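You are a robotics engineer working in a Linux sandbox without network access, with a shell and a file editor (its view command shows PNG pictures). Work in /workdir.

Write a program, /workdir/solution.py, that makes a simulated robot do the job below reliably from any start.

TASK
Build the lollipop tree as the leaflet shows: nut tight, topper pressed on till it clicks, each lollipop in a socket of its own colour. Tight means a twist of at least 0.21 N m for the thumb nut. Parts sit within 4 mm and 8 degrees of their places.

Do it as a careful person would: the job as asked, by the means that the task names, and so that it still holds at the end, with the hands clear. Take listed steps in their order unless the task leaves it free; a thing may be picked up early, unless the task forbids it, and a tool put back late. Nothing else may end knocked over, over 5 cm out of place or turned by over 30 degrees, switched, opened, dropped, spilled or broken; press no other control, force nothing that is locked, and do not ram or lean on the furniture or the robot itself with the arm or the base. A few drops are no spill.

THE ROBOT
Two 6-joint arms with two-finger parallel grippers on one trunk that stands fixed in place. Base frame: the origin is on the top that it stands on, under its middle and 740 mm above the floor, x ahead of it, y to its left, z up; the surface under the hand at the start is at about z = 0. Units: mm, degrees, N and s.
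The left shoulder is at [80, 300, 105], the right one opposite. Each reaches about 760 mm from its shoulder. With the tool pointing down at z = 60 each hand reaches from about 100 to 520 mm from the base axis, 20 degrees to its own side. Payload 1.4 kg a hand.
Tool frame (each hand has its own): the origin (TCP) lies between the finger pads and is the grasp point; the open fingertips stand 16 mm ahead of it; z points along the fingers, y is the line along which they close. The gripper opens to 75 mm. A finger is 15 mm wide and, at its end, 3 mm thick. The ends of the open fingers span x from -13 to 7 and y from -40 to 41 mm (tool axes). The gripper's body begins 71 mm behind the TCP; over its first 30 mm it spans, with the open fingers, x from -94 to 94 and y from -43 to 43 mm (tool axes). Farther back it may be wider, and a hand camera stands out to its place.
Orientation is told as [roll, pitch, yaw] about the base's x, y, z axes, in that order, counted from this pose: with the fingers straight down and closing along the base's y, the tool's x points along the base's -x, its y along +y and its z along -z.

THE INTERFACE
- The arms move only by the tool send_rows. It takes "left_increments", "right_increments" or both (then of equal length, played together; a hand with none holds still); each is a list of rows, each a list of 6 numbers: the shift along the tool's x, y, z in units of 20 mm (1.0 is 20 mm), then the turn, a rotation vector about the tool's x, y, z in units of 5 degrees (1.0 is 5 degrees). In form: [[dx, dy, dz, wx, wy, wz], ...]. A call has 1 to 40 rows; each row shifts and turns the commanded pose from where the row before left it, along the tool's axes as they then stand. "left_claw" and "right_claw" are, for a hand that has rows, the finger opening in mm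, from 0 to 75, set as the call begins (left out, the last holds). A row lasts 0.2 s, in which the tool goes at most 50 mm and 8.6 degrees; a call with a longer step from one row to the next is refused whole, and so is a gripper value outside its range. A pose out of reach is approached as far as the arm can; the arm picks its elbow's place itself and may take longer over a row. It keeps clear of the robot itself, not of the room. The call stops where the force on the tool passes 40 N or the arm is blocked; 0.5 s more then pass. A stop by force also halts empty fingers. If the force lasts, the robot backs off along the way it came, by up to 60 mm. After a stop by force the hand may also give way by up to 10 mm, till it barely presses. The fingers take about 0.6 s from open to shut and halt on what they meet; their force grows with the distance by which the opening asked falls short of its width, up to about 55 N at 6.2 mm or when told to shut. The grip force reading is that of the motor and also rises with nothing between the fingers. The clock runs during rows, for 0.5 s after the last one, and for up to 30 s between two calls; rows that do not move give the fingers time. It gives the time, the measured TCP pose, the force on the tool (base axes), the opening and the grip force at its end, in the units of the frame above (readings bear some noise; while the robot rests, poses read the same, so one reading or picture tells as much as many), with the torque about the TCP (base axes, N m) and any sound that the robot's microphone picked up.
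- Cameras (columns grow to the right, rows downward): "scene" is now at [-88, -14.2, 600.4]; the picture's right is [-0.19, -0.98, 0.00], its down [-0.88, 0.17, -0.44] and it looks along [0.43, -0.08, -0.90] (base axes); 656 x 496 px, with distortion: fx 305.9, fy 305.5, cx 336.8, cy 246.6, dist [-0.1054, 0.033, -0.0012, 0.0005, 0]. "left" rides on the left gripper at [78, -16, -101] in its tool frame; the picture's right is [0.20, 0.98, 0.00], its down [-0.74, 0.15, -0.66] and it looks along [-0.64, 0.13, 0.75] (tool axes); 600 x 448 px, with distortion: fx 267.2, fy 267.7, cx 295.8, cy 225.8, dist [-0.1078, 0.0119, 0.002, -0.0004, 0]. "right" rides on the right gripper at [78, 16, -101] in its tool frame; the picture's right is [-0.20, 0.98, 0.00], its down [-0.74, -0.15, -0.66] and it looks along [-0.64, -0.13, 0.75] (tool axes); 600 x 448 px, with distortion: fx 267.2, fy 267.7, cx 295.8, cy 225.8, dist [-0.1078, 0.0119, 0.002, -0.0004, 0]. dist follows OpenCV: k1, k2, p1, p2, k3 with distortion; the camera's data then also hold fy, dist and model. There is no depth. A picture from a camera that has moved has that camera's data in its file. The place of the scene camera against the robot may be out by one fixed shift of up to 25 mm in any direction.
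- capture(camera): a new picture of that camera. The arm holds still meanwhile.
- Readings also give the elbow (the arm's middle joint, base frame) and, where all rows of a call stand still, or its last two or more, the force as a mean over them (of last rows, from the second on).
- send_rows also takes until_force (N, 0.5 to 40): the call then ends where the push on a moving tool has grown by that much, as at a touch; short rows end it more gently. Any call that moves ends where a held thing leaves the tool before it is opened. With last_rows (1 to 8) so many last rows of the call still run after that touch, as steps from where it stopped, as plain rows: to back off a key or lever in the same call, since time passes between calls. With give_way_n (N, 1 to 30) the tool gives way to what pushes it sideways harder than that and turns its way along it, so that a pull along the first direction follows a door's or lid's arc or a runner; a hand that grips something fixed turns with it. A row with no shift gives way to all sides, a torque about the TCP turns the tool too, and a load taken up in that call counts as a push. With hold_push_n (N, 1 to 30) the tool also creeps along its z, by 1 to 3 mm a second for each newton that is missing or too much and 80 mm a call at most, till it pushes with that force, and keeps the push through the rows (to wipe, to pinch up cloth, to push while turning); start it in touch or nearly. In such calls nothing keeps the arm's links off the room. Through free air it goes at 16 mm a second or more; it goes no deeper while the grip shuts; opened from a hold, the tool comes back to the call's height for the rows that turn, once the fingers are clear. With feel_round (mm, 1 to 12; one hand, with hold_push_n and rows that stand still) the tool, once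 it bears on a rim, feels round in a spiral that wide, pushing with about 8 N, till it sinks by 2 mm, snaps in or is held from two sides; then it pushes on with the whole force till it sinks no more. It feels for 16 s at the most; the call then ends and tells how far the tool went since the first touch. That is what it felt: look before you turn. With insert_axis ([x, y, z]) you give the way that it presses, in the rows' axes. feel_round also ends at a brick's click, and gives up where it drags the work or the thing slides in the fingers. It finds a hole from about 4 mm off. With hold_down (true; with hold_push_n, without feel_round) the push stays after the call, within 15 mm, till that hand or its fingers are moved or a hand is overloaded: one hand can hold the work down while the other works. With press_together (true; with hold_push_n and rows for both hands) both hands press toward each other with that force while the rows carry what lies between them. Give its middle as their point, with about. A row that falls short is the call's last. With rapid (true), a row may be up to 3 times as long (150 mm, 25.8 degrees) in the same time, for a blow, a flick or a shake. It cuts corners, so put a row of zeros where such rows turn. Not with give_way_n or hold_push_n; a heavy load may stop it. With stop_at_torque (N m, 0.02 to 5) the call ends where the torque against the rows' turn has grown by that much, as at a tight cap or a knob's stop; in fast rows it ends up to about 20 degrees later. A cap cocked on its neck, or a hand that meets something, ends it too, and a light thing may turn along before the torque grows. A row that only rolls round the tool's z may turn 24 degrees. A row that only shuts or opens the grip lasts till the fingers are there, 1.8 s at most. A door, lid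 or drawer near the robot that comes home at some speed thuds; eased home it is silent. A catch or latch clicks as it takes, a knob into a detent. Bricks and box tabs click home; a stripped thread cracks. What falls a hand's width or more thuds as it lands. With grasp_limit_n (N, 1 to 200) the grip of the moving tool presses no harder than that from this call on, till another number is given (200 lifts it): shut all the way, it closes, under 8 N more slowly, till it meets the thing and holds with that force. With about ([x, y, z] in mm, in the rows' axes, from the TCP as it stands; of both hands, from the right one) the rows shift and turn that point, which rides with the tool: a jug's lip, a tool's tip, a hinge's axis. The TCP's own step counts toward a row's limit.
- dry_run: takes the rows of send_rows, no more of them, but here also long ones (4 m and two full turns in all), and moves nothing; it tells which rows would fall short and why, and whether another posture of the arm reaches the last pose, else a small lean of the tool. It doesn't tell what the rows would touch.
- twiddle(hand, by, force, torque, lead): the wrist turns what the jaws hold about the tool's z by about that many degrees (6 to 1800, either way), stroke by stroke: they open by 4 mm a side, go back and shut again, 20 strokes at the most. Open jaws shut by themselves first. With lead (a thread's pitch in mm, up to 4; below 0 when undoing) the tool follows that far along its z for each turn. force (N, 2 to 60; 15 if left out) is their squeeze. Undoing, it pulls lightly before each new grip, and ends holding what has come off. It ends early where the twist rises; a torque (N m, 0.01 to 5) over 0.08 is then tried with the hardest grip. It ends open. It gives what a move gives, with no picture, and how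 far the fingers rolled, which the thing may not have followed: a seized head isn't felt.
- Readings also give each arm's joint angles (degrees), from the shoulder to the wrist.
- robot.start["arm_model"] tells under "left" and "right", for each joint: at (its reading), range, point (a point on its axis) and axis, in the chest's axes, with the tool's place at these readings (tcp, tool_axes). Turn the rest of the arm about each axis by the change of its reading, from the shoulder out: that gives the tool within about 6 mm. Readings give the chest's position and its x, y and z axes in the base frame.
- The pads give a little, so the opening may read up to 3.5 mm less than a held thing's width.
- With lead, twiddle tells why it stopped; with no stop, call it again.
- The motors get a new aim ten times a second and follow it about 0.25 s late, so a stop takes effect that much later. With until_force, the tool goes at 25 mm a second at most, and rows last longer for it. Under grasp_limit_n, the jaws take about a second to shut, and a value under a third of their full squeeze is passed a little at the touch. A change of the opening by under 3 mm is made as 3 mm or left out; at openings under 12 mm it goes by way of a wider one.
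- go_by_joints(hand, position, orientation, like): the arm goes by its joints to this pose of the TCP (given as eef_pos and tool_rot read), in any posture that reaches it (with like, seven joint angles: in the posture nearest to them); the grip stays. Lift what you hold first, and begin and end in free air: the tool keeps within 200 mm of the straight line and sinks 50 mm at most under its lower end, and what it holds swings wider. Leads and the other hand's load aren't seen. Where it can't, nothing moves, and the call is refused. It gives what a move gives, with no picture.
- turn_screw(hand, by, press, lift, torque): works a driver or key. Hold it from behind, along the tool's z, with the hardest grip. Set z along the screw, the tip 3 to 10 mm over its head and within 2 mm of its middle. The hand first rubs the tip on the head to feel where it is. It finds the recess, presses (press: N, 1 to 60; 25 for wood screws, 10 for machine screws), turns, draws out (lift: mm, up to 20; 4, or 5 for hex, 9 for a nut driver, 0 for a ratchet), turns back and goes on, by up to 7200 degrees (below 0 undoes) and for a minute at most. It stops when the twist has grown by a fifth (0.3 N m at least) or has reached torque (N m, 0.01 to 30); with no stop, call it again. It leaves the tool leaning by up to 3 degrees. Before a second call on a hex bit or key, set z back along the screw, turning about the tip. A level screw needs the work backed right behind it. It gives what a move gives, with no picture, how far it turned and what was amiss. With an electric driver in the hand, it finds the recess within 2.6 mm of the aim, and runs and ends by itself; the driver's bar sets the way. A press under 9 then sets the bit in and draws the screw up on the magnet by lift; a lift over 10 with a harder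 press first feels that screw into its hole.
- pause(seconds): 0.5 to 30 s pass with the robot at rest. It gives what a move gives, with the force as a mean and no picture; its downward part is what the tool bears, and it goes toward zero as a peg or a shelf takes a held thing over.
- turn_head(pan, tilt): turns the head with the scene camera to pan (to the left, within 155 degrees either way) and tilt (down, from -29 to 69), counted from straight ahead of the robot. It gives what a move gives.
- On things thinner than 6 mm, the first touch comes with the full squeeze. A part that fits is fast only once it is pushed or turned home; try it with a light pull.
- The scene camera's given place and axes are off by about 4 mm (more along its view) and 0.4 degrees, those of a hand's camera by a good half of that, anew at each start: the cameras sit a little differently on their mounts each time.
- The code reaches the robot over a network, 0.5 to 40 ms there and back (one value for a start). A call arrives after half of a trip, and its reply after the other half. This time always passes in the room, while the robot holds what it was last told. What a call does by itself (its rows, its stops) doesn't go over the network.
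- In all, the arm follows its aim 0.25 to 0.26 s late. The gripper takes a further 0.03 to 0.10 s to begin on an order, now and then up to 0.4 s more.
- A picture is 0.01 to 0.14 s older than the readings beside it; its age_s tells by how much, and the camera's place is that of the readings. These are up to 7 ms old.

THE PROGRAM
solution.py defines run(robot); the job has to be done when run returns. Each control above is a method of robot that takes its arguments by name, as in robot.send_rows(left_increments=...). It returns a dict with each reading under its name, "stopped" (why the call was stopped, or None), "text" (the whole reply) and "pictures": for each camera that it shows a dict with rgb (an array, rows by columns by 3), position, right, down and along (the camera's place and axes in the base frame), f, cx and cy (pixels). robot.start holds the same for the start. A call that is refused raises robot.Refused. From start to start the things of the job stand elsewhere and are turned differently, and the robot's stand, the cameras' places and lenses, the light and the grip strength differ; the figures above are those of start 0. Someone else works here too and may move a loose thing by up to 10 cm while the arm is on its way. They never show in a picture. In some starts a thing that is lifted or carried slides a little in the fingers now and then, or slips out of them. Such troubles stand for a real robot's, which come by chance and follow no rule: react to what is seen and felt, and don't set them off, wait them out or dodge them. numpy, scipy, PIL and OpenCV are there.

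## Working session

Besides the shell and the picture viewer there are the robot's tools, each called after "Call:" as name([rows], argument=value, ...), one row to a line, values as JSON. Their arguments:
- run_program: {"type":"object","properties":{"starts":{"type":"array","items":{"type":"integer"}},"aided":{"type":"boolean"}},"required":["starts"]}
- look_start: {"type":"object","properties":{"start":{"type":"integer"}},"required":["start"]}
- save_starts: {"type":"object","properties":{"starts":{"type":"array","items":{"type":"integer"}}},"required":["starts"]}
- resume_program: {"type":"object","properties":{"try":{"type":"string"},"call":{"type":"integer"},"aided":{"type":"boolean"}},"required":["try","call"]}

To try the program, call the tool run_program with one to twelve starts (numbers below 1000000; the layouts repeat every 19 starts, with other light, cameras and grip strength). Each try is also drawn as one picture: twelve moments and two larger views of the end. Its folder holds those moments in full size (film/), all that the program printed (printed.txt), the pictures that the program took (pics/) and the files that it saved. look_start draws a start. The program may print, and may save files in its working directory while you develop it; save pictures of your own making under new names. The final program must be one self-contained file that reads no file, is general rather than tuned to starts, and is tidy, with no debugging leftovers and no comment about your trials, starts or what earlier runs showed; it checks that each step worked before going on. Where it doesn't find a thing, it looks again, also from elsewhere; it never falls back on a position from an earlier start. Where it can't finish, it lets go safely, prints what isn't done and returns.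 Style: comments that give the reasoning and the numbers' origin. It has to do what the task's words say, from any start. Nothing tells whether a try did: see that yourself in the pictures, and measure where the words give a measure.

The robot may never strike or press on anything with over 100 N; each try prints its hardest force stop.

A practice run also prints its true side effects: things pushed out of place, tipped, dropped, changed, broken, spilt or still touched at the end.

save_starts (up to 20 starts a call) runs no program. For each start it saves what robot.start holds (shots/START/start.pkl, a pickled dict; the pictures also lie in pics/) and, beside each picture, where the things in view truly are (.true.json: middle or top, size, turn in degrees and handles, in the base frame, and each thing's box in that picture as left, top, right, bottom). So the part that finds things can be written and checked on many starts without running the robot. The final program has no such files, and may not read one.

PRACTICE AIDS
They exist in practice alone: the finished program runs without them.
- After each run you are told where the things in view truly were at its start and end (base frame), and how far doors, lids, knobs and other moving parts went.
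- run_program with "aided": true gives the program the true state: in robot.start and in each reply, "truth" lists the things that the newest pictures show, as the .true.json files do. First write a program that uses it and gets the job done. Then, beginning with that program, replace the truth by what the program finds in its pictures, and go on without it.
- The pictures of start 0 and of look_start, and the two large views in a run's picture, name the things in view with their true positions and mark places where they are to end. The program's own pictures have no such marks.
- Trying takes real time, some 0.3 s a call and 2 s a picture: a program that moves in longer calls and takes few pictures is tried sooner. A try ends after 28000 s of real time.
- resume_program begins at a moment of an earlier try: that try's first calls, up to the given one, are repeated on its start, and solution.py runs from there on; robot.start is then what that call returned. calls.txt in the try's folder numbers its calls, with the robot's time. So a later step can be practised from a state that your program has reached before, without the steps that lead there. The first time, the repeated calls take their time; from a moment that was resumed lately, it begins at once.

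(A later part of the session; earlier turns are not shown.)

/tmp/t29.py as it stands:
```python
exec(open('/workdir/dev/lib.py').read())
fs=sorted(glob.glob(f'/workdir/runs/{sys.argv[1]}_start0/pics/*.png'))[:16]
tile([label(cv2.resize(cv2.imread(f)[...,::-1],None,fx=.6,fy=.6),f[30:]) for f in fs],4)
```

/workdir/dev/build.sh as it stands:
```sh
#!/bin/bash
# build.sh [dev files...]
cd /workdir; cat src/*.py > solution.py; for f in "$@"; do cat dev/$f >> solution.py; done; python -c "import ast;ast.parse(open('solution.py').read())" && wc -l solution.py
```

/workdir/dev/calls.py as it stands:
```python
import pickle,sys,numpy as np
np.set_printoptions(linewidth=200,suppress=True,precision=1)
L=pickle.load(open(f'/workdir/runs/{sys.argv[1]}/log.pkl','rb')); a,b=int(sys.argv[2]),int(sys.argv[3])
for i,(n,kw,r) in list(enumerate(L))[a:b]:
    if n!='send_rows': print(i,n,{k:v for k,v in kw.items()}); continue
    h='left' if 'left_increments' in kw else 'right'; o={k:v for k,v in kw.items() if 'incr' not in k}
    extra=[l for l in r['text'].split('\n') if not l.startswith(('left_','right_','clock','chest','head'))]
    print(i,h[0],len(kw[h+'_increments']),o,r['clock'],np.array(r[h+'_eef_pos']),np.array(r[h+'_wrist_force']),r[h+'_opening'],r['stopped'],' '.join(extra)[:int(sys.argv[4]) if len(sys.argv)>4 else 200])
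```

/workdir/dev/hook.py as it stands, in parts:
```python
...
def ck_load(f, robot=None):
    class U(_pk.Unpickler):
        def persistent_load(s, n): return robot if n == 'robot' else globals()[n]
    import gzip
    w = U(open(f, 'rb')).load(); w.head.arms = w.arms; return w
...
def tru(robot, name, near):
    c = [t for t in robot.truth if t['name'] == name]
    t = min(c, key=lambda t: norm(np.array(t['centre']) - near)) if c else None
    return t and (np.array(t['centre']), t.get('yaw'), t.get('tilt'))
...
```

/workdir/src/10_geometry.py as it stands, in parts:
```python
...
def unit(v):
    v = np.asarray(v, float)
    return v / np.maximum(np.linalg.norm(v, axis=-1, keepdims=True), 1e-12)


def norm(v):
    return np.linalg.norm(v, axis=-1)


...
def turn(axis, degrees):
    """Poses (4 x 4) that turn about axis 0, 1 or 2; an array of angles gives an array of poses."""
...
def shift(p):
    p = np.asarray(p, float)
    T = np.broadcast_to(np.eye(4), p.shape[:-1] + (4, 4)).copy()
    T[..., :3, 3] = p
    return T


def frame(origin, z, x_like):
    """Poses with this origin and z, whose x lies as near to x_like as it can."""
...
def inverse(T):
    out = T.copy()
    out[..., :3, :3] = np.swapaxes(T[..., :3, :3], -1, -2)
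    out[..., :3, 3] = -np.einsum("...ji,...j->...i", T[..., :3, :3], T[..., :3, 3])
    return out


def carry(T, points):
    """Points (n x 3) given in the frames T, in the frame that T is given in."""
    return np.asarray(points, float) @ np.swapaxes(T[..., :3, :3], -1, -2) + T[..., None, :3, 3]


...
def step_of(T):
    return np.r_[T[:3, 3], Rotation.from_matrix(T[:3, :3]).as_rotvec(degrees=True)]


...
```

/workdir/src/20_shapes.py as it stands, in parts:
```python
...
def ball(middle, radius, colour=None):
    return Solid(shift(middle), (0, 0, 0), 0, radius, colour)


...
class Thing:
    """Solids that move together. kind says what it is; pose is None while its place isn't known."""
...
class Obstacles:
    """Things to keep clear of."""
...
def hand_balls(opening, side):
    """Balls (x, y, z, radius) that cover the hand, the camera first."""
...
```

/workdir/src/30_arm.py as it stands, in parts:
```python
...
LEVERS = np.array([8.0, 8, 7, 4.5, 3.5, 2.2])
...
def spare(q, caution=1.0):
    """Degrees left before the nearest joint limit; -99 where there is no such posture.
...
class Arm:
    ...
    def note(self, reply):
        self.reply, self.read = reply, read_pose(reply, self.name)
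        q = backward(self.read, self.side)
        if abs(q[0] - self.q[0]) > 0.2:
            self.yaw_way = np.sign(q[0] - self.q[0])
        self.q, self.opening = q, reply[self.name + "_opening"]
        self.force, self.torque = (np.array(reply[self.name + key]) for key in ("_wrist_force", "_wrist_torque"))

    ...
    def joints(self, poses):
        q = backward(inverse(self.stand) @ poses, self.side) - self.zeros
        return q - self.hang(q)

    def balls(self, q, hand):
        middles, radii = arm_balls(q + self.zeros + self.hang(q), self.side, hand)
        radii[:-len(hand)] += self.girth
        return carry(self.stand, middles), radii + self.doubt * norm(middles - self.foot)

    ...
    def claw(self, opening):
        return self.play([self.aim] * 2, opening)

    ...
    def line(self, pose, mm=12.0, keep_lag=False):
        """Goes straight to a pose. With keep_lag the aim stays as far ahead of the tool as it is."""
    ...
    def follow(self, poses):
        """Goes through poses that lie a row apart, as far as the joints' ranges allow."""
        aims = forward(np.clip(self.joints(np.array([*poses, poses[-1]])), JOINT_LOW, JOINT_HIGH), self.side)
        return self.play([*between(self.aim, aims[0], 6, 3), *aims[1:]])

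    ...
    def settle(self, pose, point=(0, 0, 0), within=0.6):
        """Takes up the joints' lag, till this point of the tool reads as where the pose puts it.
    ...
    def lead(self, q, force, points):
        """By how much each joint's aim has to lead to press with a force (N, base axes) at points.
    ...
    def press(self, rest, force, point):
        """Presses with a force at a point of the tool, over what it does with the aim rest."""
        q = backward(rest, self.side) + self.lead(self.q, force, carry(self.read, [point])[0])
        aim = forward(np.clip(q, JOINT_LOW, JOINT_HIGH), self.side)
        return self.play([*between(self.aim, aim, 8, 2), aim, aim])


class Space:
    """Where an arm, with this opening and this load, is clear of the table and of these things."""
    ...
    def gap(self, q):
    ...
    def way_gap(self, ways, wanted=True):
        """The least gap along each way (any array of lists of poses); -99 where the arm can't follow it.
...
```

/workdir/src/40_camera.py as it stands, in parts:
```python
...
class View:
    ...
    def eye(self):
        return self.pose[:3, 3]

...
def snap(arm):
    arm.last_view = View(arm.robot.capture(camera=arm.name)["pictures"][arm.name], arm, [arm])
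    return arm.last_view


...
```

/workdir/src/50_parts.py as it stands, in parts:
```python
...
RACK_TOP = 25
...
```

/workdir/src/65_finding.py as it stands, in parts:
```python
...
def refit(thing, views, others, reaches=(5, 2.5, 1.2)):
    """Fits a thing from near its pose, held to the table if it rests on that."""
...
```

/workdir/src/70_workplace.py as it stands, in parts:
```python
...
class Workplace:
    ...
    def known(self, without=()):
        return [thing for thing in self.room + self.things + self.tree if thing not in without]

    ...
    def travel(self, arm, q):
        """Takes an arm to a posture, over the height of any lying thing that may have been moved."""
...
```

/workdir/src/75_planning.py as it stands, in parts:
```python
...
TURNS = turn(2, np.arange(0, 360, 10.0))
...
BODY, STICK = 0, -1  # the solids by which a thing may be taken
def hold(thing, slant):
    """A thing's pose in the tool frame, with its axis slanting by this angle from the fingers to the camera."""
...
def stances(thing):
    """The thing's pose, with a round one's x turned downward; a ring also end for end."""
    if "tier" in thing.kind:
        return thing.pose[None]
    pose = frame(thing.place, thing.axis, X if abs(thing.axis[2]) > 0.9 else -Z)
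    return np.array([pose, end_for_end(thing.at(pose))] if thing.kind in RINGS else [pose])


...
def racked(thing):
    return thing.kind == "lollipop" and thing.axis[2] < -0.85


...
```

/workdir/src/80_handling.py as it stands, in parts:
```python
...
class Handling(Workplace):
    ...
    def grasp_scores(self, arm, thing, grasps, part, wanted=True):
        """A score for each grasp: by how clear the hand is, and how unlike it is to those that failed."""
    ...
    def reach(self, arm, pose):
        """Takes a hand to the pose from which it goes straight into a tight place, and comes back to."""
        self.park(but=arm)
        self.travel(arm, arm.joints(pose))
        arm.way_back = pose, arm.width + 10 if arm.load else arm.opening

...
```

```bash
cd /workdir; for r in 032 033; do echo == $r; cat runs/${r}_start0/log.txt | cut -c1-330; cat runs/${r}_start0/printed.txt | tail -5; done; python dev/calls.py 033_start0 5 30 300; cat shots/0/pics/*scene.true.json 2>/dev/null | head -c 2500; ls shots shots/0
```

```text
== 032
60 score 18.0 [ 0.1  0.1 -1. ]
67 shut None 0.42 [ 1.6  2.4 10.1] 25.8 24.4 rack 0.51 z at stick 2.27 [302.6 307.5   3.2] 1.11 -8.81 (array([348., 327.,  52.]), 103.0, 1)
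69 lift None 3.38 [ 0.9 -0.5 -3. ] 25.8 23.7 rack 1.0 z at stick 3.28 [301.8 310.8   2.8] 0.88 -10.6 (array([347., 328.,  55.]), 102.0, 2)
71 lift None 9.15 [ 0.  -1.6 -7.1] 25.8 24.1 rack 0.99 z at stick 8.44 [303.9 318.8   6.3] 6.18 -10.89 (array([348., 330.,  60.]), 102.0, 6)
74 twist None 10.0 [ 1.7 -0.5  2. ] 25.8 24.5 rack 0.12 z at stick 9.63 [301.2 320.8   6.8] 9.28 -15.08 (array([354., 331.,  63.]), 72.0, 9)
77 twist None 10.82 [ 1.4 -1.  -3.5] 25.8 23.9 rack 0.07 z at stick 10.62 [299.7 323.7   8.2] 10.78 -16.46 (array([353., 331.,  64.]), 72.0, 10)
80 twist None 12.42 [-0.1 -0.2  0.2] 25.5 23.8 rack 1.0 z at stick 12.48 [297.9 327.6   8.8] 6.22 -24.52 (array([351., 326.,  64.]), 78.0, 6)
82 twist stopped in row 40 (left hand): the held thing left the tool; the commanded pose is now the measured one 15.76 [ 1.4 -0.8  0.7] 22.8 0.0 rack 0.32 z at stick 3.83 [294.3 333.    2. ] 2.17 -15.94 (array([342., 310.,  51.]), 86.0, 5)
86 twist None 17.57 [ 1.2 -0.3  0.4] 22.8 0.1 rack 0.3 z at stick -2.31 [294.3 333.2  -0.7] 2.06 -15.74 (array([342., 310.,  51.]), 92.0, 6)
89 twist None 19.97 [ 1.  -0.5  1.2] 22.8 0.2 rack 0.3 z at stick -2.61 [294.2 333.6  -0.8] 2.3 -15.65 (array([342., 310.,  51.]), 92.0, 6)
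92 twist None 20.75 [0.9 0.8 0.5] 22.8 0.1 rack 0.32 z at stick -3.8 [294.1 333.7  -1.3] 3.07 -15.64 (array([342., 310.,  51.]), 91.0, 6)
95 twist None 22.78 [ 1.1 -0.8  0.5] 22.8 0.0 rack 0.3 z at stick -5.27 [294.  333.3  -1.9] 4.03 -15.64 (array([342., 310.,  51.]), 92.0, 6)
98 twist None 24.14 [0.4 0.8 1. ] 22.8 0.1 rack 0.32 z at stick -4.55 [294.  333.3  -1.5] 3.72 -15.57 (array([345., 309.,  51.]), 92.0, 4)
101 twist None 26.74 [-0.6  0.4 -0.3] 22.8 0.0 rack 0.32 z at stick -3.67 [294.2 333.3  -1.3] 2.93 -15.71 (array([345., 309.,  51.]), 92.0, 4)
104 twist None 28.23 [-0.5 -0.3 -0.2] 22.8 0.1 rack 0.32 z at stick -2.65 [294.3 332.7  -1. ] 2.06 -15.74 (array([345., 309.,  51.]), 92.0, 4)
107 twist None 30.23 [ 1.  -0.5  1.5] 22.8 0.0 rack 0.32 z at stick -2.64 [294.2 333.2  -0.8] 2.29 -15.52 (array([345., 309.,  51.]), 92.0, 4)
110 twist None 30.81 [-0.4 -0.1 -0.2] 22.8 0.0 rack 0.32 z at stick -0.63 [294.3 333.3  -0. ] 0.87 -15.68 (array([345., 309.,  51.]), 92.0, 4)
113 twist None 33.67 [ 1.  -0.3  0.9] 22.8 0.0 rack 0.32 z at stick -0.4 [294.3 333.4   0.1] 0.7 -15.7 (array([345., 309.,  51.]), 92.0, 4)
115 up None 40.1 [-0.3 -0.2 -0.1] 22.8 0.0 rack 0.32 z at stick 1.18 [294.4 331.8   0.9] 0.4 -15.96 (array([345., 309.,  51.]), 92.0, 4)
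== 033
60 score 18.0 [-0.   0.4 -0.9] [-1.  0.  0.] [1.  0.1 0. ]
70 shut None [1.6 0.7 0.2] [1.5 0.1 6.3] 25.2 rack 0.98 [312.8 297.9   1.1] 0.24 5.28 stick 0.81 [34.4 27.3] [  0.1   0.2 -57. ] (array([350., 326.,  52.]), 108.0, 1)
72 rock 14 stopped in row 11 (left hand): the force on the to [29.3  2.7 -1.8] [-0.6 -0.6  0. ] 25.5 rack 0.46 [312.1 304.   -2.7] 7.37 7.41 stick 0.75 [52.7 15.8] [ -8.5   7.3 -55.9] (array([373., 327.,  52.]), 110.0, 8)
74 rock -14 stopped in row 5 (left hand): the force on the too [21.2  4.  -2.3] [-1.6  0.1  1.2] 25.5 rack 0.6 [313.4 310.   -4.4] 6.12 6.37 stick 0.78 [41.6 14.7] [ -8.4   6.4 -56. ] (array([364., 329.,  52.]), 109.0, 9)
76 rock 14 stopped in row 3 (left hand): the force on the too [19.1  3.9 -1.8] [-1.6  2.9  1.4] 25.5 rack 0.68 [312.4 313.4  -8.6] 2.2 6.77 stick 0.73 [42.  13.2] [ -6.5   3.  -56.6] (array([363., 329.,  53.]), 109.0, 7)
78 rock -14 stopped in row 2 (left hand): the force on the too [21.7  4.6 -2.1] [ 2.8  1.2 -0.6] 25.5 rack 0.71 [313.5 314.8 -11.6] 0.3 6.61 stick 0.69 [44.3 11.6] [ -6.1   0.1 -56.7] (array([366., 330.,  52.]), 109.0, 6)
80 rock 14 stopped in row 11 (left hand): the force on the to [13.1  4.3 -2. ] [-0.3 -1.6  0.1] 25.5 rack 0.73 [313.  316.2 -11.4] 0.26 7.6 stick 0.66 [44.3 11.2] [ -0.2   0.  -57. ] (array([361., 329.,  53.]), 110.0, 1)
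82 rock -14 stopped in row 8 (left hand): the force on the too [24.   2.8 -2.5] [-0.3 -0.3 -0.1] 25.5 rack 0.69 [314.9 314.8 -12. ] 0.48 6.08 stick 0.72 [45.4 12.5] [ -5.8   1.6 -56.7] (array([369., 330.,  52.]), 108.0, 5)
84 rock 14 stopped in row 3 (left hand): the force on the too [21.8  4.  -2.3] [-3.2  0.8  0.1] 25.5 rack 0.71 [314.2 317.6 -12.7] 0.2 5.73 stick 0.69 [44.9 10.9] [ -4.9   1.  -56.8] (array([367., 331.,  52.]), 109.0, 5)
86 rock -14 stopped in row 10 (left hand): the force on the to [15.3  2.6 -2.2] [0.2 0.6 0. ] 25.2 rack 0.73 [311.6 315.8 -11.8] 0.64 5.19 stick 0.64 [44.6 11.5] [ -2.    0.9 -57. ] (array([362., 329.,  53.]), 108.0, 2)
88 mid None [15.6  1.5 -1.4] [1.1 0.4 0.8] 25.5 rack 0.71 [311.6 314.4 -12.1] 0.91 5.64 stick 0.69 [44.7 11.2] [ -2.1   1.3 -56.9] (array([362., 329.,  53.]), 108.0, 2)
90 up None [15.   1.   6.2] [ 0.6  0.5 -1. ] 25.2 rack 0.74 [314.8 317.2  -6.3] 3.3 5.67 stick 0.72 [42.4 13.1] [ -3.1   0.2 -56.9] (array([362., 330.,  59.]), 108.0, 3)
92 up None [15.   0.6 23.6] [-2.2  0.5 -8.9] 25.5 rack 0.43 [314.7 319.7  -6.9] 5.77 7.16 stick 0.6 [46.1 15.7] [  0.4   0.7 -57. ] (array([363., 332.,  75.]), 109.0, 8)
5 l 4 {} 117.3 [346.9 320.8  88.7] [-1.   1.1  0.6] 45.0 None left joints allow a turn about the tool's z of: [220.0, -20.0]
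6 l 2 {} 118.2 [347.1 320.9  88.8] [-0.3  0.1 -0.3] 45.0 None left joints allow a turn about the tool's z of: [220.0, -20.0]
7 l 2 {} 119.1 [348.7 320.1  89.3] [0.  0.8 0.2] 45.0 None left joints allow a turn about the tool's z of: [220.0, -20.0]
8 l 2 {} 120.0 [348.6 319.8  89.3] [ 1.   0.2 -0.8] 45.0 None left joints allow a turn about the tool's z of: [220.0, -20.0]
9 l 2 {'left_claw': 0.0} 121.4 [349.8 320.7  89.9] [1.5 0.1 6.3] 25.2 None left joints allow a turn about the tool's z of: [220.0, -20.0]
10 capture {'camera': 'left'}
11 l 11 {} 124.8 [376.1 323.9  87.4] [-0.6 -0.6  0. ] 25.5 stopped in row 11 (left hand): the force on the tool passed its limit at 40 N (the readings are from after the stop); the commanded pose is now the measured one left joints allow a turn about the tool's z of: [220.0, -20.0] stops so far: 1, the hardest at 40 N stopped in row 11 (left hand): the force on the tool passed its limit at 40 N (the readings are from after the stop); the commanded pose is now the measured one
12 capture {'camera': 'left'}
13 l 13 {} 126.4 [368.1 325.2  86.9] [-1.6  0.1  1.2] 25.5 stopped in row 5 (left hand): the force on the tool passed its limit at 40 N (the readings are from after the stop); the commanded pose is now the measured one left joints allow a turn about the tool's z of: [220.0, -20.0] stops so far: 2, the hardest at 40 N stopped in row 5 (left hand): the force on the tool passed its limit at 40 N (the readings are from after the stop); the commanded pose is now the measured one
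14 capture {'camera': 'left'}
15 l 17 {} 127.4 [366.1 325.1  87.6] [-1.6  2.9  1.4] 25.5 stopped in row 3 (left hand): the force on the tool passed its limit at 40 N (the readings are from after the stop); the commanded pose is now the measured one left joints allow a turn about the tool's z of: [220.0, -20.0] stops so far: 3, the hardest at 40 N stopped in row 3 (left hand): the force on the tool passed its limit at 40 N (the readings are from after the stop); the commanded pose is now the measured one
16 capture {'camera': 'left'}
17 l 12 {} 128.2 [368.8 325.8  87.3] [ 2.8  1.2 -0.6] 25.5 stopped in row 2 (left hand): the force on the tool passed its limit at 40 N (the readings are from after the stop); the commanded pose is now the measured one left joints allow a turn about the tool's z of: [220.0, -20.0] stops so far: 4, the hardest at 40 N stopped in row 2 (left hand): the force on the tool passed its limit at 40 N (the readings are from after the stop); the commanded pose is now the measured one
18 capture {'camera': 'left'}
19 l 16 {} 130.9 [361.7 324.4  87.9] [-0.3 -1.6  0.1] 25.5 stopped in row 11 (left hand): the force on the tool passed its limit at 40 N (the readings are from after the stop); the commanded pose is now the measured one left joints allow a turn about the tool's z of: [220.0, -20.0] stops so far: 5, the hardest at 40 N stopped in row 11 (left hand): the force on the tool passed its limit at 40 N (the readings are from after the stop); the commanded pose is now the measured one
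20 capture {'camera': 'left'}
21 l 15 {} 133.1 [371.  324.   86.8] [-0.3 -0.3 -0.1] 25.5 stopped in row 8 (left hand): the force on the tool passed its limit at 40 N (the readings are from after the stop); the commanded pose is now the measured one left joints allow a turn about the tool's z of: [220.0, -20.0] stops so far: 6, the hardest at 40 N stopped in row 8 (left hand): the force on the tool passed its limit at 40 N (the readings are from after the stop); the commanded pose is now the measured one
22 capture {'camera': 'left'}
23 l 17 {} 134.2 [368.9 325.1  87.2] [-3.2  0.8  0.1] 25.5 stopped in row 3 (left hand): the force on the tool passed its limit at 40 N (the readings are from after the stop); the commanded pose is now the measured one left joints allow a turn about the tool's z of: [220.0, -20.0] stops so far: 7, the hardest at 40 N stopped in row 3 (left hand): the force on the tool passed its limit at 40 N (the readings are from after the stop); the commanded pose is now the measured one
24 capture {'camera': 'left'}
25 l 13 {} 136.7 [363.8 323.7  87.7] [0.2 0.6 0. ] 25.2 stopped in row 10 (left hand): the force on the tool passed its limit at 40 N (the readings are from after the stop); the commanded pose is now the measured one left joints allow a turn about the tool's z of: [220.0, -20.0] stops so far: 8, the hardest at 40 N stopped in row 10 (left hand): the force on the tool passed its limit at 40 N (the readings are from after the stop); the commanded pose is now the measured one
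26 capture {'camera': 'left'}
27 l 4 {} 138.0 [363.6 322.6  88.3] [1.1 0.4 0.8] 25.5 None left joints allow a turn about the tool's z of: [220.0, -20.0] stops so far: 8, the hardest at 40 N
28 capture {'camera': 'left'}
29 l 5 {} 139.6 [362.7 322.1  95.9] [ 0.6  0.5 -1. ] 25.2 None left joints allow a turn about the tool's z of: [220.0, -20.0] stops so far: 8, the hardest at 40 N
{"time_s": 0.0, "things": [{"name": "short sleeve", "centre": [485.0, 202.0, 11.0], "size": [29.0, 28.0, 22.0], "yaw": -13.0, "tilt": 0, "foot_top_z": [0.0, 22.0], "box": [203, 154, 218, 169]}, {"name": "long sleeve", "centre": [312.0, 422.0, 23.0], "size": [29.0, 28.0, 45.0], "yaw": -7.0, "tilt": 0, "foot_top_z": [0.0, 45.0], "box": [101, 223, 125, 244]}, {"name": "large tier", "centre": [325.0, 115.0, 15.0], "size": [167.0, 167.0, 30.0], "yaw": -89.0, "tilt": 0, "foot_top_z": [0.0, 30.0], "box": [209, 175, 286, 241]}, {"name": "small tier", "centre": [324.0, -253.0, 15.0], "size": [107.0, 104.0, 30.0], "yaw": 13.0, "tilt": 0, "foot_top_z": [0.0, 30.0], "box": [382, 161, 428, 203]}, {"name": "red lollipop", "centre": [141.0, -32.0, 9.0], "size": [27.0, 27.0, 90.0], "yaw": 76.0, "tilt": 81, "foot_top_z": [-12.0, 29.0], "box": [320, 248, 334, 293]}, {"name": "yellow lollipop", "centre": [273.0, -493.0, 9.0], "size": [27.0, 27.0, 90.0], "yaw": 78.0, "tilt": 81, "foot_top_z": [-12.0, 29.0]}, {"name": "red lollipop", "centre": [259.0, -555.0, 9.0], "size": [27.0, 27.0, 90.0], "yaw": 91.0, "tilt": 81, "foot_top_z": [-12.0, 29.0], "box": [520, 169, 537, 203]}, {"name": "yellow lollipop", "centre": [348.0, 326.0, 51.0], "size": [27.0, 27.0, 90.0], "yaw": 108.0, "tilt": 0, "foot_top_z": [6.0, 97.0], "box": [133, 191, 156, 213]}, {"name": "red lollipop", "centre": [180.0, -387.0, 9.0], "size": [27.0, 27.0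, 90.0], "yaw": 151.0, "tilt": 81, "foot_top_z": [-12.0, 29.0], "box": [460, 214, 467, 223]}, {"name": "yellow lollipop", "centre": [453.0, -32.0, 9.0], "size": [27.0, 27.0, 90.0], "yaw": -5.0, "tilt": 81, "foot_top_z": [-12.0, 29.0], "box": [287, 148, 322, 161]}, {"name": "red lollipop", "centre": [167.0, 216.0, 9.0], "size": [27.0, 27.0, 90.0], "yaw": -56.0, "tilt": 81, "foot_top_z": [-12.0, 29.0], "box": [194, 267, 220, 296]}, {"name": "yellow lollipop", "centre": [495.0, 290.0, 9.0], "size": [27.0, 27.0, 90.0], "yaw": 19.0, "tilt": 81, "foot_top_z": [-12.0, 29.0], "box": [161, 153, 194, 175]}, {"name": "green lollipop", "centre": [130.0, -134.0, 9.0], "size": [27.0, 27.0, 90.0], "yaw": -158.0, "tilt": 81, "foot_top_z": [-12.0, 29.0], "box": [357, 256, 393, 280]}, {"name": "purple lollipop", "centre": [82.0, 62.0, 9.0], "size": [27.0, 27.0, 90.0], "yaw": 15.0, "tilt": 81, "foot_top_z": [-12.0, 29.0], "box": [263, 291, 306, 319]}, {"name": "orange lollipop", "centre": [112.0, -498.0, 9.0], "size": [27.0, 27.0, 90.0], "yaw": -120.0, "tilt": 81, "foot_top_z": [-12.shots:
0
1
10
11
12
13
14
15
16
17
18
2
3
4
5
6
7
8
9

shots/0:
pics
start.pkl
```

```bash
cd /workdir; cat > dev/e12.py <<'EOF'
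def experiment(robot, w):
    w.play = 12; w.searched = None; w.failed = []
    t = [t for t in w.things if racked(t)][0]
    arm, other = w.arms; r = min((x for x in w.things if x.kind == 'rack'), key=lambda x: norm(x.place - t.place))
    for a in w.arms: a.width = 0; a.aim = a.read
    A, F, tip = 40, 9, np.array([0, 0, 15.5])
    def twisted(g, a, h=0): return shift(t.place + h * Z) @ turn(2, a) @ shift(-t.place) @ g
    grasps = stances(t)[0] @ TURNS[::2] @ inverse(hold(t, 10))
    ways = np.array([twisted(g, np.array([-A, -A / 2, 0, A / 2, A])) for g in grasps])
    sc = w.grasp_scores(arm, t, grasps, BODY) + np.minimum(8, Space(arm, w.known([t]), 40).way_gap(ways))
    n = 20000
    points = carry(r.pose, w.rng.uniform(-1, 1, (n, 3)) * (r.solids[0].half - 20) * [1, 1, 0] + RACK_TOP * Z)
    poses = frame(points, unit(w.rng.normal(size=(n, 3)) * [1, 1, 0] - Z), w.rng.normal(size=(n, 3))) @ shift(-tip)
    q = other.joints(poses); lead = other.lead(q, -F * Z, points)
    good = np.flatnonzero((spare(q) > 3) & (spare(q + lead) > 0))[:1500]
    good = good[Space(other, w.known(), 0).way_gap(shift([8 * Z, 45 * Z]) @ poses[good, None]) > 4]
    local = carry(inverse(r.pose), points[good]); stick = carry(inverse(r.pose), [t.place])[0]; half = r.solids[0].half
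    share = np.min([(half[k] + s * local[:, k]) / (half[k] + s * stick[k]) for k in (0, 1) for s in (-1, 1)], 0)
    best = (-1,)
    for g, way, s in zip(grasps, ways, sc):
        if s < 10: continue
        mid, rad = arm.balls(arm.joints(way), hand_balls(40, arm.side))
        swept = Thing('arm', [ball(m, x) for m, x in zip(mid.reshape(-1, 3), rad.ravel())], np.eye(4))
        gaps = Obstacles([swept]).gap(*other.balls(q[good], hand_balls(0, other.side)))
        val = np.where(gaps > 20, share - norm(lead[good] * LEVERS) / 1000, -9)
        log('grasp', s, g[:3, 0], val.max(), (gaps > 20).sum())
        if val.max() > best[0]: best = (val.max(), g, poses[good[val.argmax()]], local[val.argmax()], share[val.argmax()])
    _, g, pose, loc, sh = best
    log('plan', stick, loc, sh, pose[:3, 2], pose[:3, 0], g[:3, 0])
    if not hasattr(robot, '_r'): return
    arm.claw(45); w.reach(arm, shift(30 * Z) @ g); v = snap(arm); f = refit(t, [v], w.known([t])); g = shift(f.pose[:3, 3] - t.place) @ g; t.pose = f.pose
    arm.line(shift(7 * Z) @ g); arm.settle(g)
    other.claw(0); w.travel(other, other.joints(shift(45 * Z - 30 * pose[:3, 2] * [1, 1, 0]) @ pose)); other.line(shift(10 * Z) @ pose); other.settle(shift(3 * Z) @ pose, tip)
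    rest = shift(-2 * Z) @ other.aim
    log(other.press(rest, -F * Z, tip), other.force, step_of(inverse(pose) @ other.pose)); snap(other)
    arm.claw(0); g = arm.pose; t.pose = shift(carry(g, [hold(t, 10)[:3, 3]])[0] - t.place) @ t.pose
    def rep(s, stop=None):
        snap(arm); snap(other)
        log(s, stop and stop[:60], (arm.pose - g)[:3, 3], arm.force, arm.torque * 10, arm.opening, 'other', np.array(arm.reply['right_wrist_force']), np.array(arm.reply['right_eef_pos']), tru(robot, t.name, t.place))
    rep('shut')
    for k in range(10):
        h = arm.pose[2, 3] - g[2, 3]
        if h > 24 or arm.opening < 20: break
        a = A * np.arcsin(0.95 * np.sin(np.linspace(0, 2 * np.pi, 31))) / np.arcsin(0.95)
        s = arm.follow(twisted(g, a, max(h, 0) + min(6 + 2 * k, 14)))
        rep('twist', s)
        if s: other.note(arm.reply); other.aim = other.read; log(other.press(rest, -F * Z, tip))
    arm.line(arm.pose); other.press(rest, 0 * Z, tip); snap(other)
EOF
cat > /tmp/t30.py <<'EOF'
exec(open('/workdir/dev/lib.py').read())
exec(open('/workdir/dev/e12.py').read())
def log(*a): print(*a)
w=ck_load('/workdir/runs/023_start0/ck_60_survey.pkl')
t0=time.time(); experiment(None,w); print(time.time()-t0)
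EOF
python /tmp/t30.py
```

```text
grasp 18.0 [-0.17 -0.97 -0.15] 0.7043940703899776 171
grasp 18.0 [-0.49 -0.86 -0.15] 0.7043940703899776 150
grasp 18.0 [-0.76 -0.64 -0.16] 0.7043940703899776 157
grasp 18.0 [-0.93 -0.34 -0.16] 0.7255367475107328 175
grasp 18.0 [-0.99 -0.   -0.17] 0.7410271945762765 202
grasp 18.0 [-0.93  0.33 -0.18] 0.7492572852850569 244
grasp 18.0 [-0.76  0.63 -0.18] 0.7829942836668187 299
grasp 18.0 [-0.49  0.85 -0.19] 0.7829942836668187 308
plan [35.32 26.72 83.15] [19.15 21.06 25.  ] 0.8493912301622074 [ 0.32  0.84 -0.43] [ 0.9  -0.41 -0.13] [-0.76  0.63 -0.18]
7.335298776626587
```

```bash
cd /workdir; dev/build.sh hook.py e12.py
```

```text
2757 solution.py
```

Call:
resume_program(try="023_start0", call=60, aided=true)

```text
start 0: the program ran to its end; ended at 167 s after 33 calls; force stops 0; side effects: lt block is still touched; lt pop does not stay where it was left; picture: runs/034_start0/film.png
truly, at the start (base frame, mm): short sleeve middle [485.0, 202.0, 11.0], turned -13.0 degrees; long sleeve middle [312.0, 422.0, 23.0], turned -7.0 degrees; large tier middle [325.0, 115.0, 15.0], turned -89.0 degrees; small tier middle [324.0, -253.0, 15.0], turned 13.0 degrees; red lollipop middle [141.0, -32.0, 9.0], turned 76.0 degrees; yellow lollipop middle [273.0, -493.0, 9.0], turned 78.0 degrees; red lollipop middle [259.0, -555.0, 9.0], turned 91.0 degrees; yellow lollipop middle [348.0, 326.0, 51.0], turned 108.0 degrees; red lollipop middle [180.0, -387.0, 9.0], turned 151.0 degrees; yellow lollipop middle [453.0, -32.0, 9.0], turned -5.0 degrees; red lollipop middle [167.0, 216.0, 9.0], turned -56.0 degrees; yellow lollipop middle [495.0, 290.0, 9.0], turned 19.0 degrees; green lollipop middle [130.0, -134.0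, 9.0], turned -158.0 degrees; purple lollipop middle [82.0, 62.0, 9.0], turned 15.0 degrees; orange lollipop middle [112.0, -498.0, 9.0], turned -120.0 degrees; green lollipop middle [424.0, 395.0, 9.0], turned -146.0 degrees
truly, at the end (base frame, mm): short sleeve middle [485.0, 202.0, 11.0], turned -13.0 degrees; long sleeve middle [312.0, 422.0, 23.0], turned -7.0 degrees; large tier middle [325.0, 115.0, 15.0], turned -89.0 degrees; small tier middle [324.0, -253.0, 15.0], turned 13.0 degrees; red lollipop middle [141.0, -32.0, 9.0], turned 76.0 degrees; yellow lollipop middle [273.0, -493.0, 9.0], turned 78.0 degrees; red lollipop middle [259.0, -555.0, 9.0], turned 91.0 degrees; yellow lollipop middle [371.0, 323.0, 51.0], turned 130.0 degrees; red lollipop middle [180.0, -387.0, 9.0], turned 151.0 degrees; yellow lollipop middle [453.0, -32.0, 9.0], turned -5.0 degrees; red lollipop middle [167.0, 216.0, 9.0], turned -56.0 degrees; yellow lollipop middle [495.0, 290.0, 9.0], turned 19.0 degrees; green lollipop middle [130.0, -134.0, 9.0], turned -158.0 degrees; purple lollipop middle [82.0, 62.0, 9.0], turned 15.0 degrees; orange lollipop middle [112.0, -498.0, 9.0], turned -120.0 degrees; green lollipop middle [424.0, 395.0, 9.0], turned -146.0 degrees
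```

```bash
cd /workdir; cat runs/034_start0/log.txt | cut -c1-300; python dev/calls.py 034_start0 8 45 200; python /tmp/t29.py 034
```

```text
60 grasp 18.0 [-0.2 -1.  -0.2] 0.7 171
60 grasp 18.0 [-0.5 -0.9 -0.2] 0.7 150
60 grasp 18.0 [-0.8 -0.6 -0.2] 0.7 157
60 grasp 18.0 [-0.9 -0.3 -0.2] 0.73 175
60 grasp 18.0 [-1.  -0.  -0.2] 0.74 202
60 grasp 18.0 [-0.9  0.3 -0.2] 0.75 244
60 grasp 18.0 [-0.8  0.6 -0.2] 0.78 299
60 grasp 18.0 [-0.5  0.8 -0.2] 0.78 308
60 plan [35.3 26.7 83.1] [19.2 21.1 25. ] 0.85 [ 0.3  0.8 -0.4] [ 0.9 -0.4 -0.1] [-0.8  0.6 -0.2]
76 stopped in row 18 (right hand): the arm was blocked (hand on something outside); the commanded pose is now the measured one [ 0.1  0.8 -0.7] [ 0.  -8.2 -4.9  0.9  0.3 -1. ]
80 shut None [0. 0. 0.] [-2.3  0.2  0.2] [ 0.9 -1.4 -1.7] 25.5 other [0.3 0.  0.2] [327.1 305.1  43.9] (array([348., 330.,  53.]), 113.0, 2)
83 twist None [-1.1  0.6  2.8] [-1.9 -0.5 -6.4] [-0.3 -0.1 -1.2] 25.5 other [-0.3  0.3  0.6] [327.8 305.8  46.1] (array([354., 323.,  53.]), 97.0, 15)
86 twist None [ 0.1 -0.1  7.1] [ 2.8 -1.9 -3.5] [ 2.3  1.  -1.1] 25.5 other [ 0.2  0.1 -0.8] [326.5 306.7  45.8] (array([361., 320.,  55.]), 99.0, 13)
89 twist stopped in row 6 (left hand): the held thing left the tool;  [-1.2 -1.7 15.9] [-2.4  0.  -1.1] [-0.3 -0.6 -0.5] 0.0 other [0.9 0.2 0.5] [326.7 306.5  45.8] (array([371., 322.,  52.]), 135.0, 10)
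90 stopped in row 18 (right hand): the arm was blocked (hand on something outside); the commanded pose is now the measured one
8 l 2 {} 126.3 [347.3 329.7  89.9] [0.8 0.1 1.4] 45.0 None left joints allow a turn about the tool's z of: [70.0, -170.0]
9 r 2 {'right_claw': 0.0} 127.7 [ 315.4 -301.8  405.1] [ 0.4  0.1 -0.6] 0.0 None right joints allow a turn about the tool's z of: [120.0, -120.0]
10 r 24 {} 133.0 [321.7 285.7  92.1] [ 0.4 -1.9  0.3] 0.0 None right joints allow a turn about the tool's z of: [200.0, -30.0]
11 r 5 {} 134.7 [328.3 310.8  55.4] [-1.3 -6.4  0.8] 0.0 None right joints allow a turn about the tool's z of: [200.0, -30.0]
12 r 4 {} 136.0 [329.1 311.3  46.8] [ 1.  -0.7  0. ] 0.0 None right joints allow a turn about the tool's z of: [200.0, -30.0]
13 r 2 {} 137.0 [327.6 309.5  42.3] [0.8 0.3 0.7] 0.0 None right joints allow a turn about the tool's z of: [200.0, -30.0]
14 r 2 {} 137.9 [327.9 309.6  42.7] [-0.5 -0.5  0.1] 0.0 None right joints allow a turn about the tool's z of: [200.0, -30.0]
15 r 2 {} 138.8 [327.7 309.3  42.7] [ 0.7  0.1 -0.1] 0.0 None right joints allow a turn about the tool's z of: [200.0, -30.0]
16 r 18 {} 143.4 [328.3 307.8  50.4] [ 0.1  0.8 -0.7] 0.0 stopped in row 18 (right hand): the arm was blocked (hand on something outside); the commanded pose is now the measured one right joints allow a turn about the tool's z of: [200.0, -30.0] stops so far: 1 stopped in row 18 (right hand): the arm was blocked (hand on something outside); the commanded pose is now the measured 
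17 capture {'camera': 'right'}
18 l 2 {'left_claw': 0.0} 144.5 [347.6 331.3  91.1] [-2.3  0.2  0.2] 25.5 None left joints allow a turn about the tool's z of: [70.0, -170.0] stops so far: 1
19 capture {'camera': 'left'}
20 capture {'camera': 'right'}
21 l 33 {} 151.7 [346.5 331.9  93.8] [-1.9 -0.5 -6.4] 25.5 None left joints allow a turn about the tool's z of: [70.0, -170.0] stops so far: 1
22 capture {'camera': 'left'}
23 capture {'camera': 'right'}
24 l 32 {} 158.7 [347.6 332.2  98.2] [ 2.8 -1.9 -3.5] 25.5 None left joints allow a turn about the tool's z of: [70.0, -170.0] stops so far: 1
25 capture {'camera': 'left'}
26 capture {'camera': 'right'}
27 l 33 {} 160.3 [346.3 330.8 107.2] [-2.4  0.  -1.1] 0.0 stopped in row 6 (left hand): the held thing left the tool; the commanded pose is now the measured one left joints allow a turn about the tool's z of: [90.0, -150.0] stops so far: 1 stopped in row 6 (left hand): the held thing left the tool; the commanded pose is now the measured one
28 capture {'camera': 'left'}
29 capture {'camera': 'right'}
30 r 18 {} 165.0 [328.9 307.9  47.6] [0.5 0.2 0.4] 0.0 stopped in row 18 (right hand): the arm was blocked (hand on something outside); the commanded pose is now the measured one right joints allow a turn about the tool's z of: [200.0, -30.0] stops so far: 2 stopped in row 18 (right hand): the arm was blocked (hand on something outside); the commanded pose is now the measured 
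31 l 2 {} 165.9 [346.3 331.  107.2] [-0.9 -0.2  0.5] 0.0 None left joints allow a turn about the tool's z of: [90.0, -150.0] stops so far: 2
32 r 3 {} 167.0 [326.9 307.6  41.8] [-0.8 -1.3  0.3] 0.0 None right joints allow a turn about the tool's z of: [200.0, -30.0] stops so far: 2
33 capture {'camera': 'right'}
```

View /tmp/a.png

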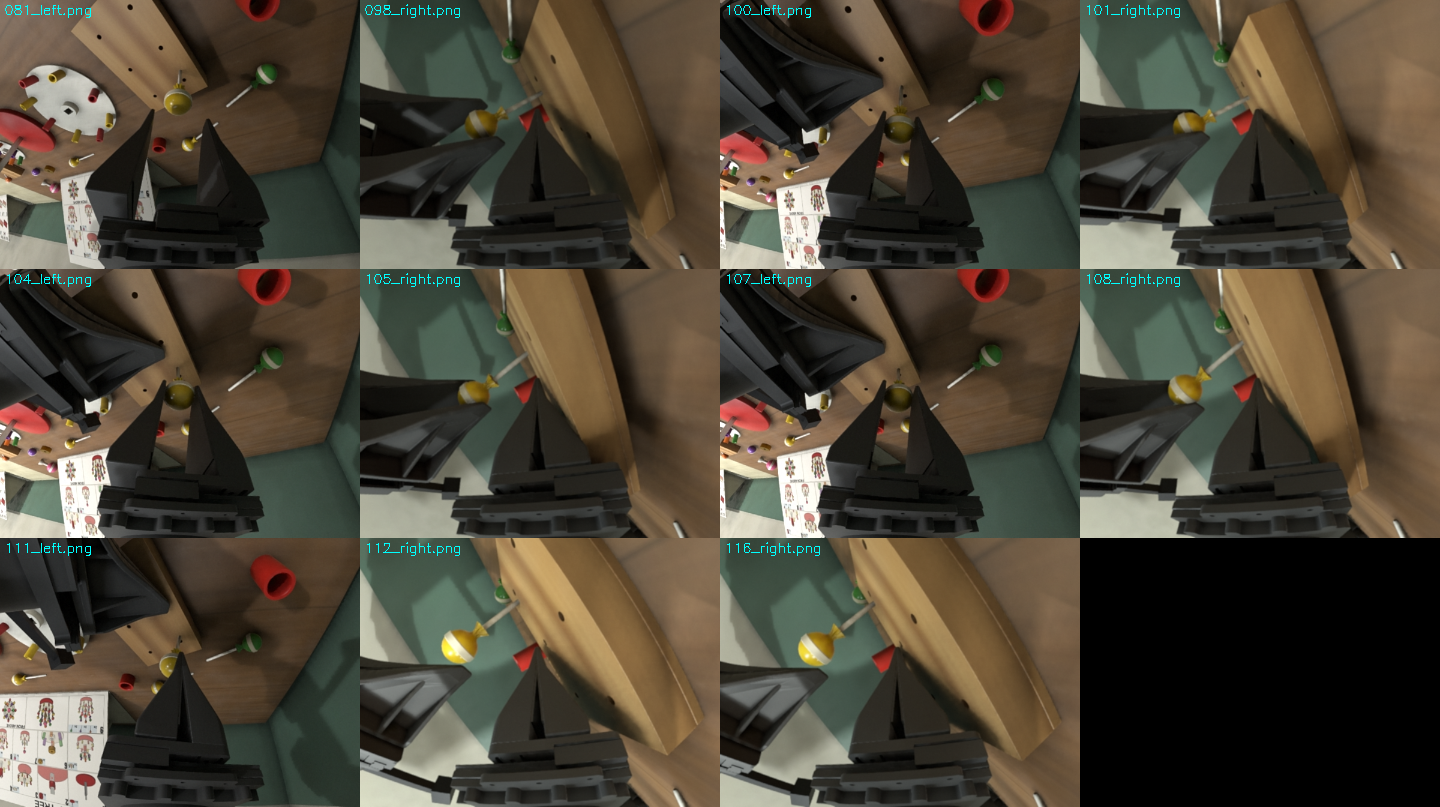

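```bash
cd /workdir; python - <<'EOF'
s=open('dev/e12.py').read()
s=s.replace("grasps = stances(t)[0] @ TURNS[::2] @ inverse(hold(t, 10))","H = shift((-6, 0, -5)) @ turn(1, 10); grasps = stances(t)[0] @ TURNS[::2] @ inverse(H)")
s=s.replace("hold(t, 10)[:3, 3]","H[:3, 3]")
s=s.replace("good = np.flatnonzero((spare(q) > 3) & (spare(q + lead) > 0))[:1500]","good = np.flatnonzero((spare(q) > 3) & (spare(q + lead) > 0) & (poses[:, 2, 2] < -0.58))[:1500]\n    hb = hand_balls(0, other.side); hb = hb[hb[:, 2] < -25]; good = good[(carry(poses[good], hb[:, :3])[..., 2] - hb[:, 3]).min(1) > RACK_TOP + 14]")
s=s.replace("n = 20000","n = 60000")
open('dev/e12.py','w').write(s)
EOF
python /tmp/t30.py; dev/build.sh hook.py e12.py
```

```text
grasp 18.0 [-0.17 -0.97 -0.15] 0.6158999604694093 53
grasp 18.0 [-0.49 -0.86 -0.15] 0.5280723734420097 39
grasp 18.0 [-0.76 -0.64 -0.16] 0.5289354157381433 40
grasp 18.0 [-0.93 -0.34 -0.16] 0.5549593233770056 47
grasp 18.0 [-0.99 -0.   -0.17] 0.6696078900953497 72
grasp 18.0 [-0.93  0.33 -0.18] 0.6491535610141961 119
grasp 18.0 [-0.76  0.63 -0.18] 0.6890973754500695 163
grasp 18.0 [-0.49  0.85 -0.19] 0.6202187335924564 173
plan [35.32 26.72 83.15] [ 8.28  9.46 25.  ] 0.7480571550287614 [ 0.59  0.46 -0.67] [-0.6   0.8   0.02] [-0.76  0.63 -0.18]
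7.591193437576294
2758 solution.py
```

Call:
resume_program(try="023_start0", call=60, aided=true)

```text
start 0: the program ran to its end; ended at 177 s after 35 calls; force stops 0; side effects: lt block is still touched; lt pop is still touched; picture: runs/035_start0/film.png
truly, at the start (base frame, mm): short sleeve middle [485.0, 202.0, 11.0], turned -13.0 degrees; long sleeve middle [312.0, 422.0, 23.0], turned -7.0 degrees; large tier middle [325.0, 115.0, 15.0], turned -89.0 degrees; small tier middle [324.0, -253.0, 15.0], turned 13.0 degrees; red lollipop middle [141.0, -32.0, 9.0], turned 76.0 degrees; yellow lollipop middle [273.0, -493.0, 9.0], turned 78.0 degrees; red lollipop middle [259.0, -555.0, 9.0], turned 91.0 degrees; yellow lollipop middle [348.0, 326.0, 51.0], turned 108.0 degrees; red lollipop middle [180.0, -387.0, 9.0], turned 151.0 degrees; yellow lollipop middle [453.0, -32.0, 9.0], turned -5.0 degrees; red lollipop middle [167.0, 216.0, 9.0], turned -56.0 degrees; yellow lollipop middle [495.0, 290.0, 9.0], turned 19.0 degrees; green lollipop middle [130.0, -134.0, 9.0], turned -158.0 degrees; purple lollipop middle [82.0, 62.0, 9.0], turned 15.0 degrees; orange lollipop middle [112.0, -498.0, 9.0], turned -120.0 degrees; green lollipop middle [424.0, 395.0, 9.0], turned -146.0 degrees
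truly, at the end (base frame, mm): short sleeve middle [485.0, 202.0, 11.0], turned -13.0 degrees; long sleeve middle [312.0, 422.0, 23.0], turned -7.0 degrees; large tier middle [327.0, 113.0, 15.0], turned -91.0 degrees; small tier middle [324.0, -253.0, 15.0], turned 13.0 degrees; red lollipop middle [141.0, -32.0, 9.0], turned 76.0 degrees; yellow lollipop middle [273.0, -493.0, 9.0], turned 78.0 degrees; red lollipop middle [259.0, -555.0, 9.0], turned 91.0 degrees; yellow lollipop middle [368.0, 332.0, 71.0], turned 151.0 degrees; red lollipop middle [180.0, -387.0, 9.0], turned 151.0 degrees; yellow lollipop middle [453.0, -32.0, 9.0], turned -5.0 degrees; red lollipop middle [167.0, 216.0, 9.0], turned -56.0 degrees; yellow lollipop middle [495.0, 290.0, 9.0], turned 19.0 degrees; green lollipop middle [130.0, -134.0, 9.0], turned -158.0 degrees; purple lollipop middle [82.0, 62.0, 9.0], turned 15.0 degrees; orange lollipop middle [112.0, -498.0, 9.0], turned -120.0 degrees; green lollipop middle [424.0, 395.0, 9.0], turned -146.0 degrees
```

```bash
cd /workdir; grep -v grasp runs/035_start0/log.txt | cut -c1-300; python dev/calls.py 035_start0 8 20 100; python /tmp/t29.py 035
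```

```text
60 plan [35.3 26.7 83.1] [ 8.3  9.5 25. ] 0.75 [ 0.6  0.5 -0.7] [-0.6  0.8  0. ] [-0.8  0.6 -0.2]
76 stopped in row 16 (right hand): the arm was blocked (hand on something outside); the commanded pose is now the measured one [ 0.5  1.  -0.3] [ 0.   4.6 -1.7 -1.2 -0.1  0.6]
80 shut None [0. 0. 0.] [-0.6 -1.1  0.1] [ 5.   0.8 -1.4] 24.9 other [-0.1  0.4  0.8] [315.2 299.2  42.5] (array([350., 328.,  52.]), 114.0, 1)
83 twist None [-1.2  2.7  1.9] [-1.9 -2.  -6.4] [ 3.1  0.3 -1.7] 25.2 other [-0.7 -0.7  2.1] [313.9 302.3  45.7] (array([356., 324.,  55.]), 128.0, 18)
86 twist None [-3.2  1.9  5.9] [1.6 0.2 2. ] [1.6 2.6 0.1] 24.9 other [-0.5  0.7  0.3] [309.9 302.   43.7] (array([361., 325.,  58.]), 148.0, 20)
89 twist None [-2.5  0.1 13. ] [-3.  -1.1 -4.8] [ 1.1  3.  -1.6] 24.0 other [0.7 0.2 0.7] [309.  302.1  43.4] (array([370., 328.,  66.]), 161.0, 37)
92 twist None [-0.1  1.2 25.1] [ 1.1 -0.7  1. ] [ 0.3  0.3 -0.1] 23.7 other [ 0.4  0.  -0.1] [308.6 302.3  43.3] (array([368., 331.,  71.]), 151.0, 30)
8 l 2 {} 128.0 [343.8 331.5  78.9] [-0.3  0.5 -0.2] 45.0 None left joints allow a turn about the tool's z of: [70.0, -170.0]
9 r 2 {'right_claw': 0.0} 129.3 [ 315.4 -301.8  405.1] [ 0.3  0.2 -1.3] 0.0 None right joints allow a turn about the tool's z of: [120.0, -120.0]
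10 r 29 {} 135.7 [298.2 290.1  92.7] [ 0.2  2.7 -0.2] 0.0 None right joints allow a turn about the tool's z of: [0.0, -90.0]
11 r 5 {} 137.2 [313.4 303.8  57. ] [-1.5 -1.7  0.5] 0.0 None right joints allow a turn about the tool's z of: [0.0, -80.0]
12 r 5 {} 138.8 [316.3 302.9  45.7] [-0.4  0.1  0.6] 0.0 None right joints allow a turn about the tool's z of: [0.0, -80.0]
13 r 2 {} 139.7 [314.6 300.9  41.8] [-0.2 -1.4 -1.1] 0.0 None right joints allow a turn about the tool's z of: [0.0, -90.0]
14 r 2 {} 140.6 [314.8 301.3  42.9] [-0.5 -2.1 -0.2] 0.0 None right joints allow a turn about the tool's z of: [0.0, -90.0]
15 r 2 {} 141.5 [314.5 301.5  42.3] [-0.3  1.5  0.5] 0.0 None right joints allow a turn about the tool's z of: [0.0, -90.0]
16 r 16 {} 145.7 [316.3 302.2  46.1] [ 0.5  1.  -0.3] 0.0 stopped in row 16 (right hand): the arm was blocked (hand on something outside); the commanded pose is now the measured one right joints allow a turn about the tool's z of: [0.0, -90.0] stops so far: 1 stopped in row 16 (rig
17 capture {'camera': 'right'}
18 l 2 {'left_claw': 0.0} 146.9 [345.4 332.2  80. ] [-0.6 -1.1  0.1] 24.9 None left joints allow a turn about the tool's z of: [70.0, -70.0] stops so far: 1
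19 capture {'camera': 'left'}
```

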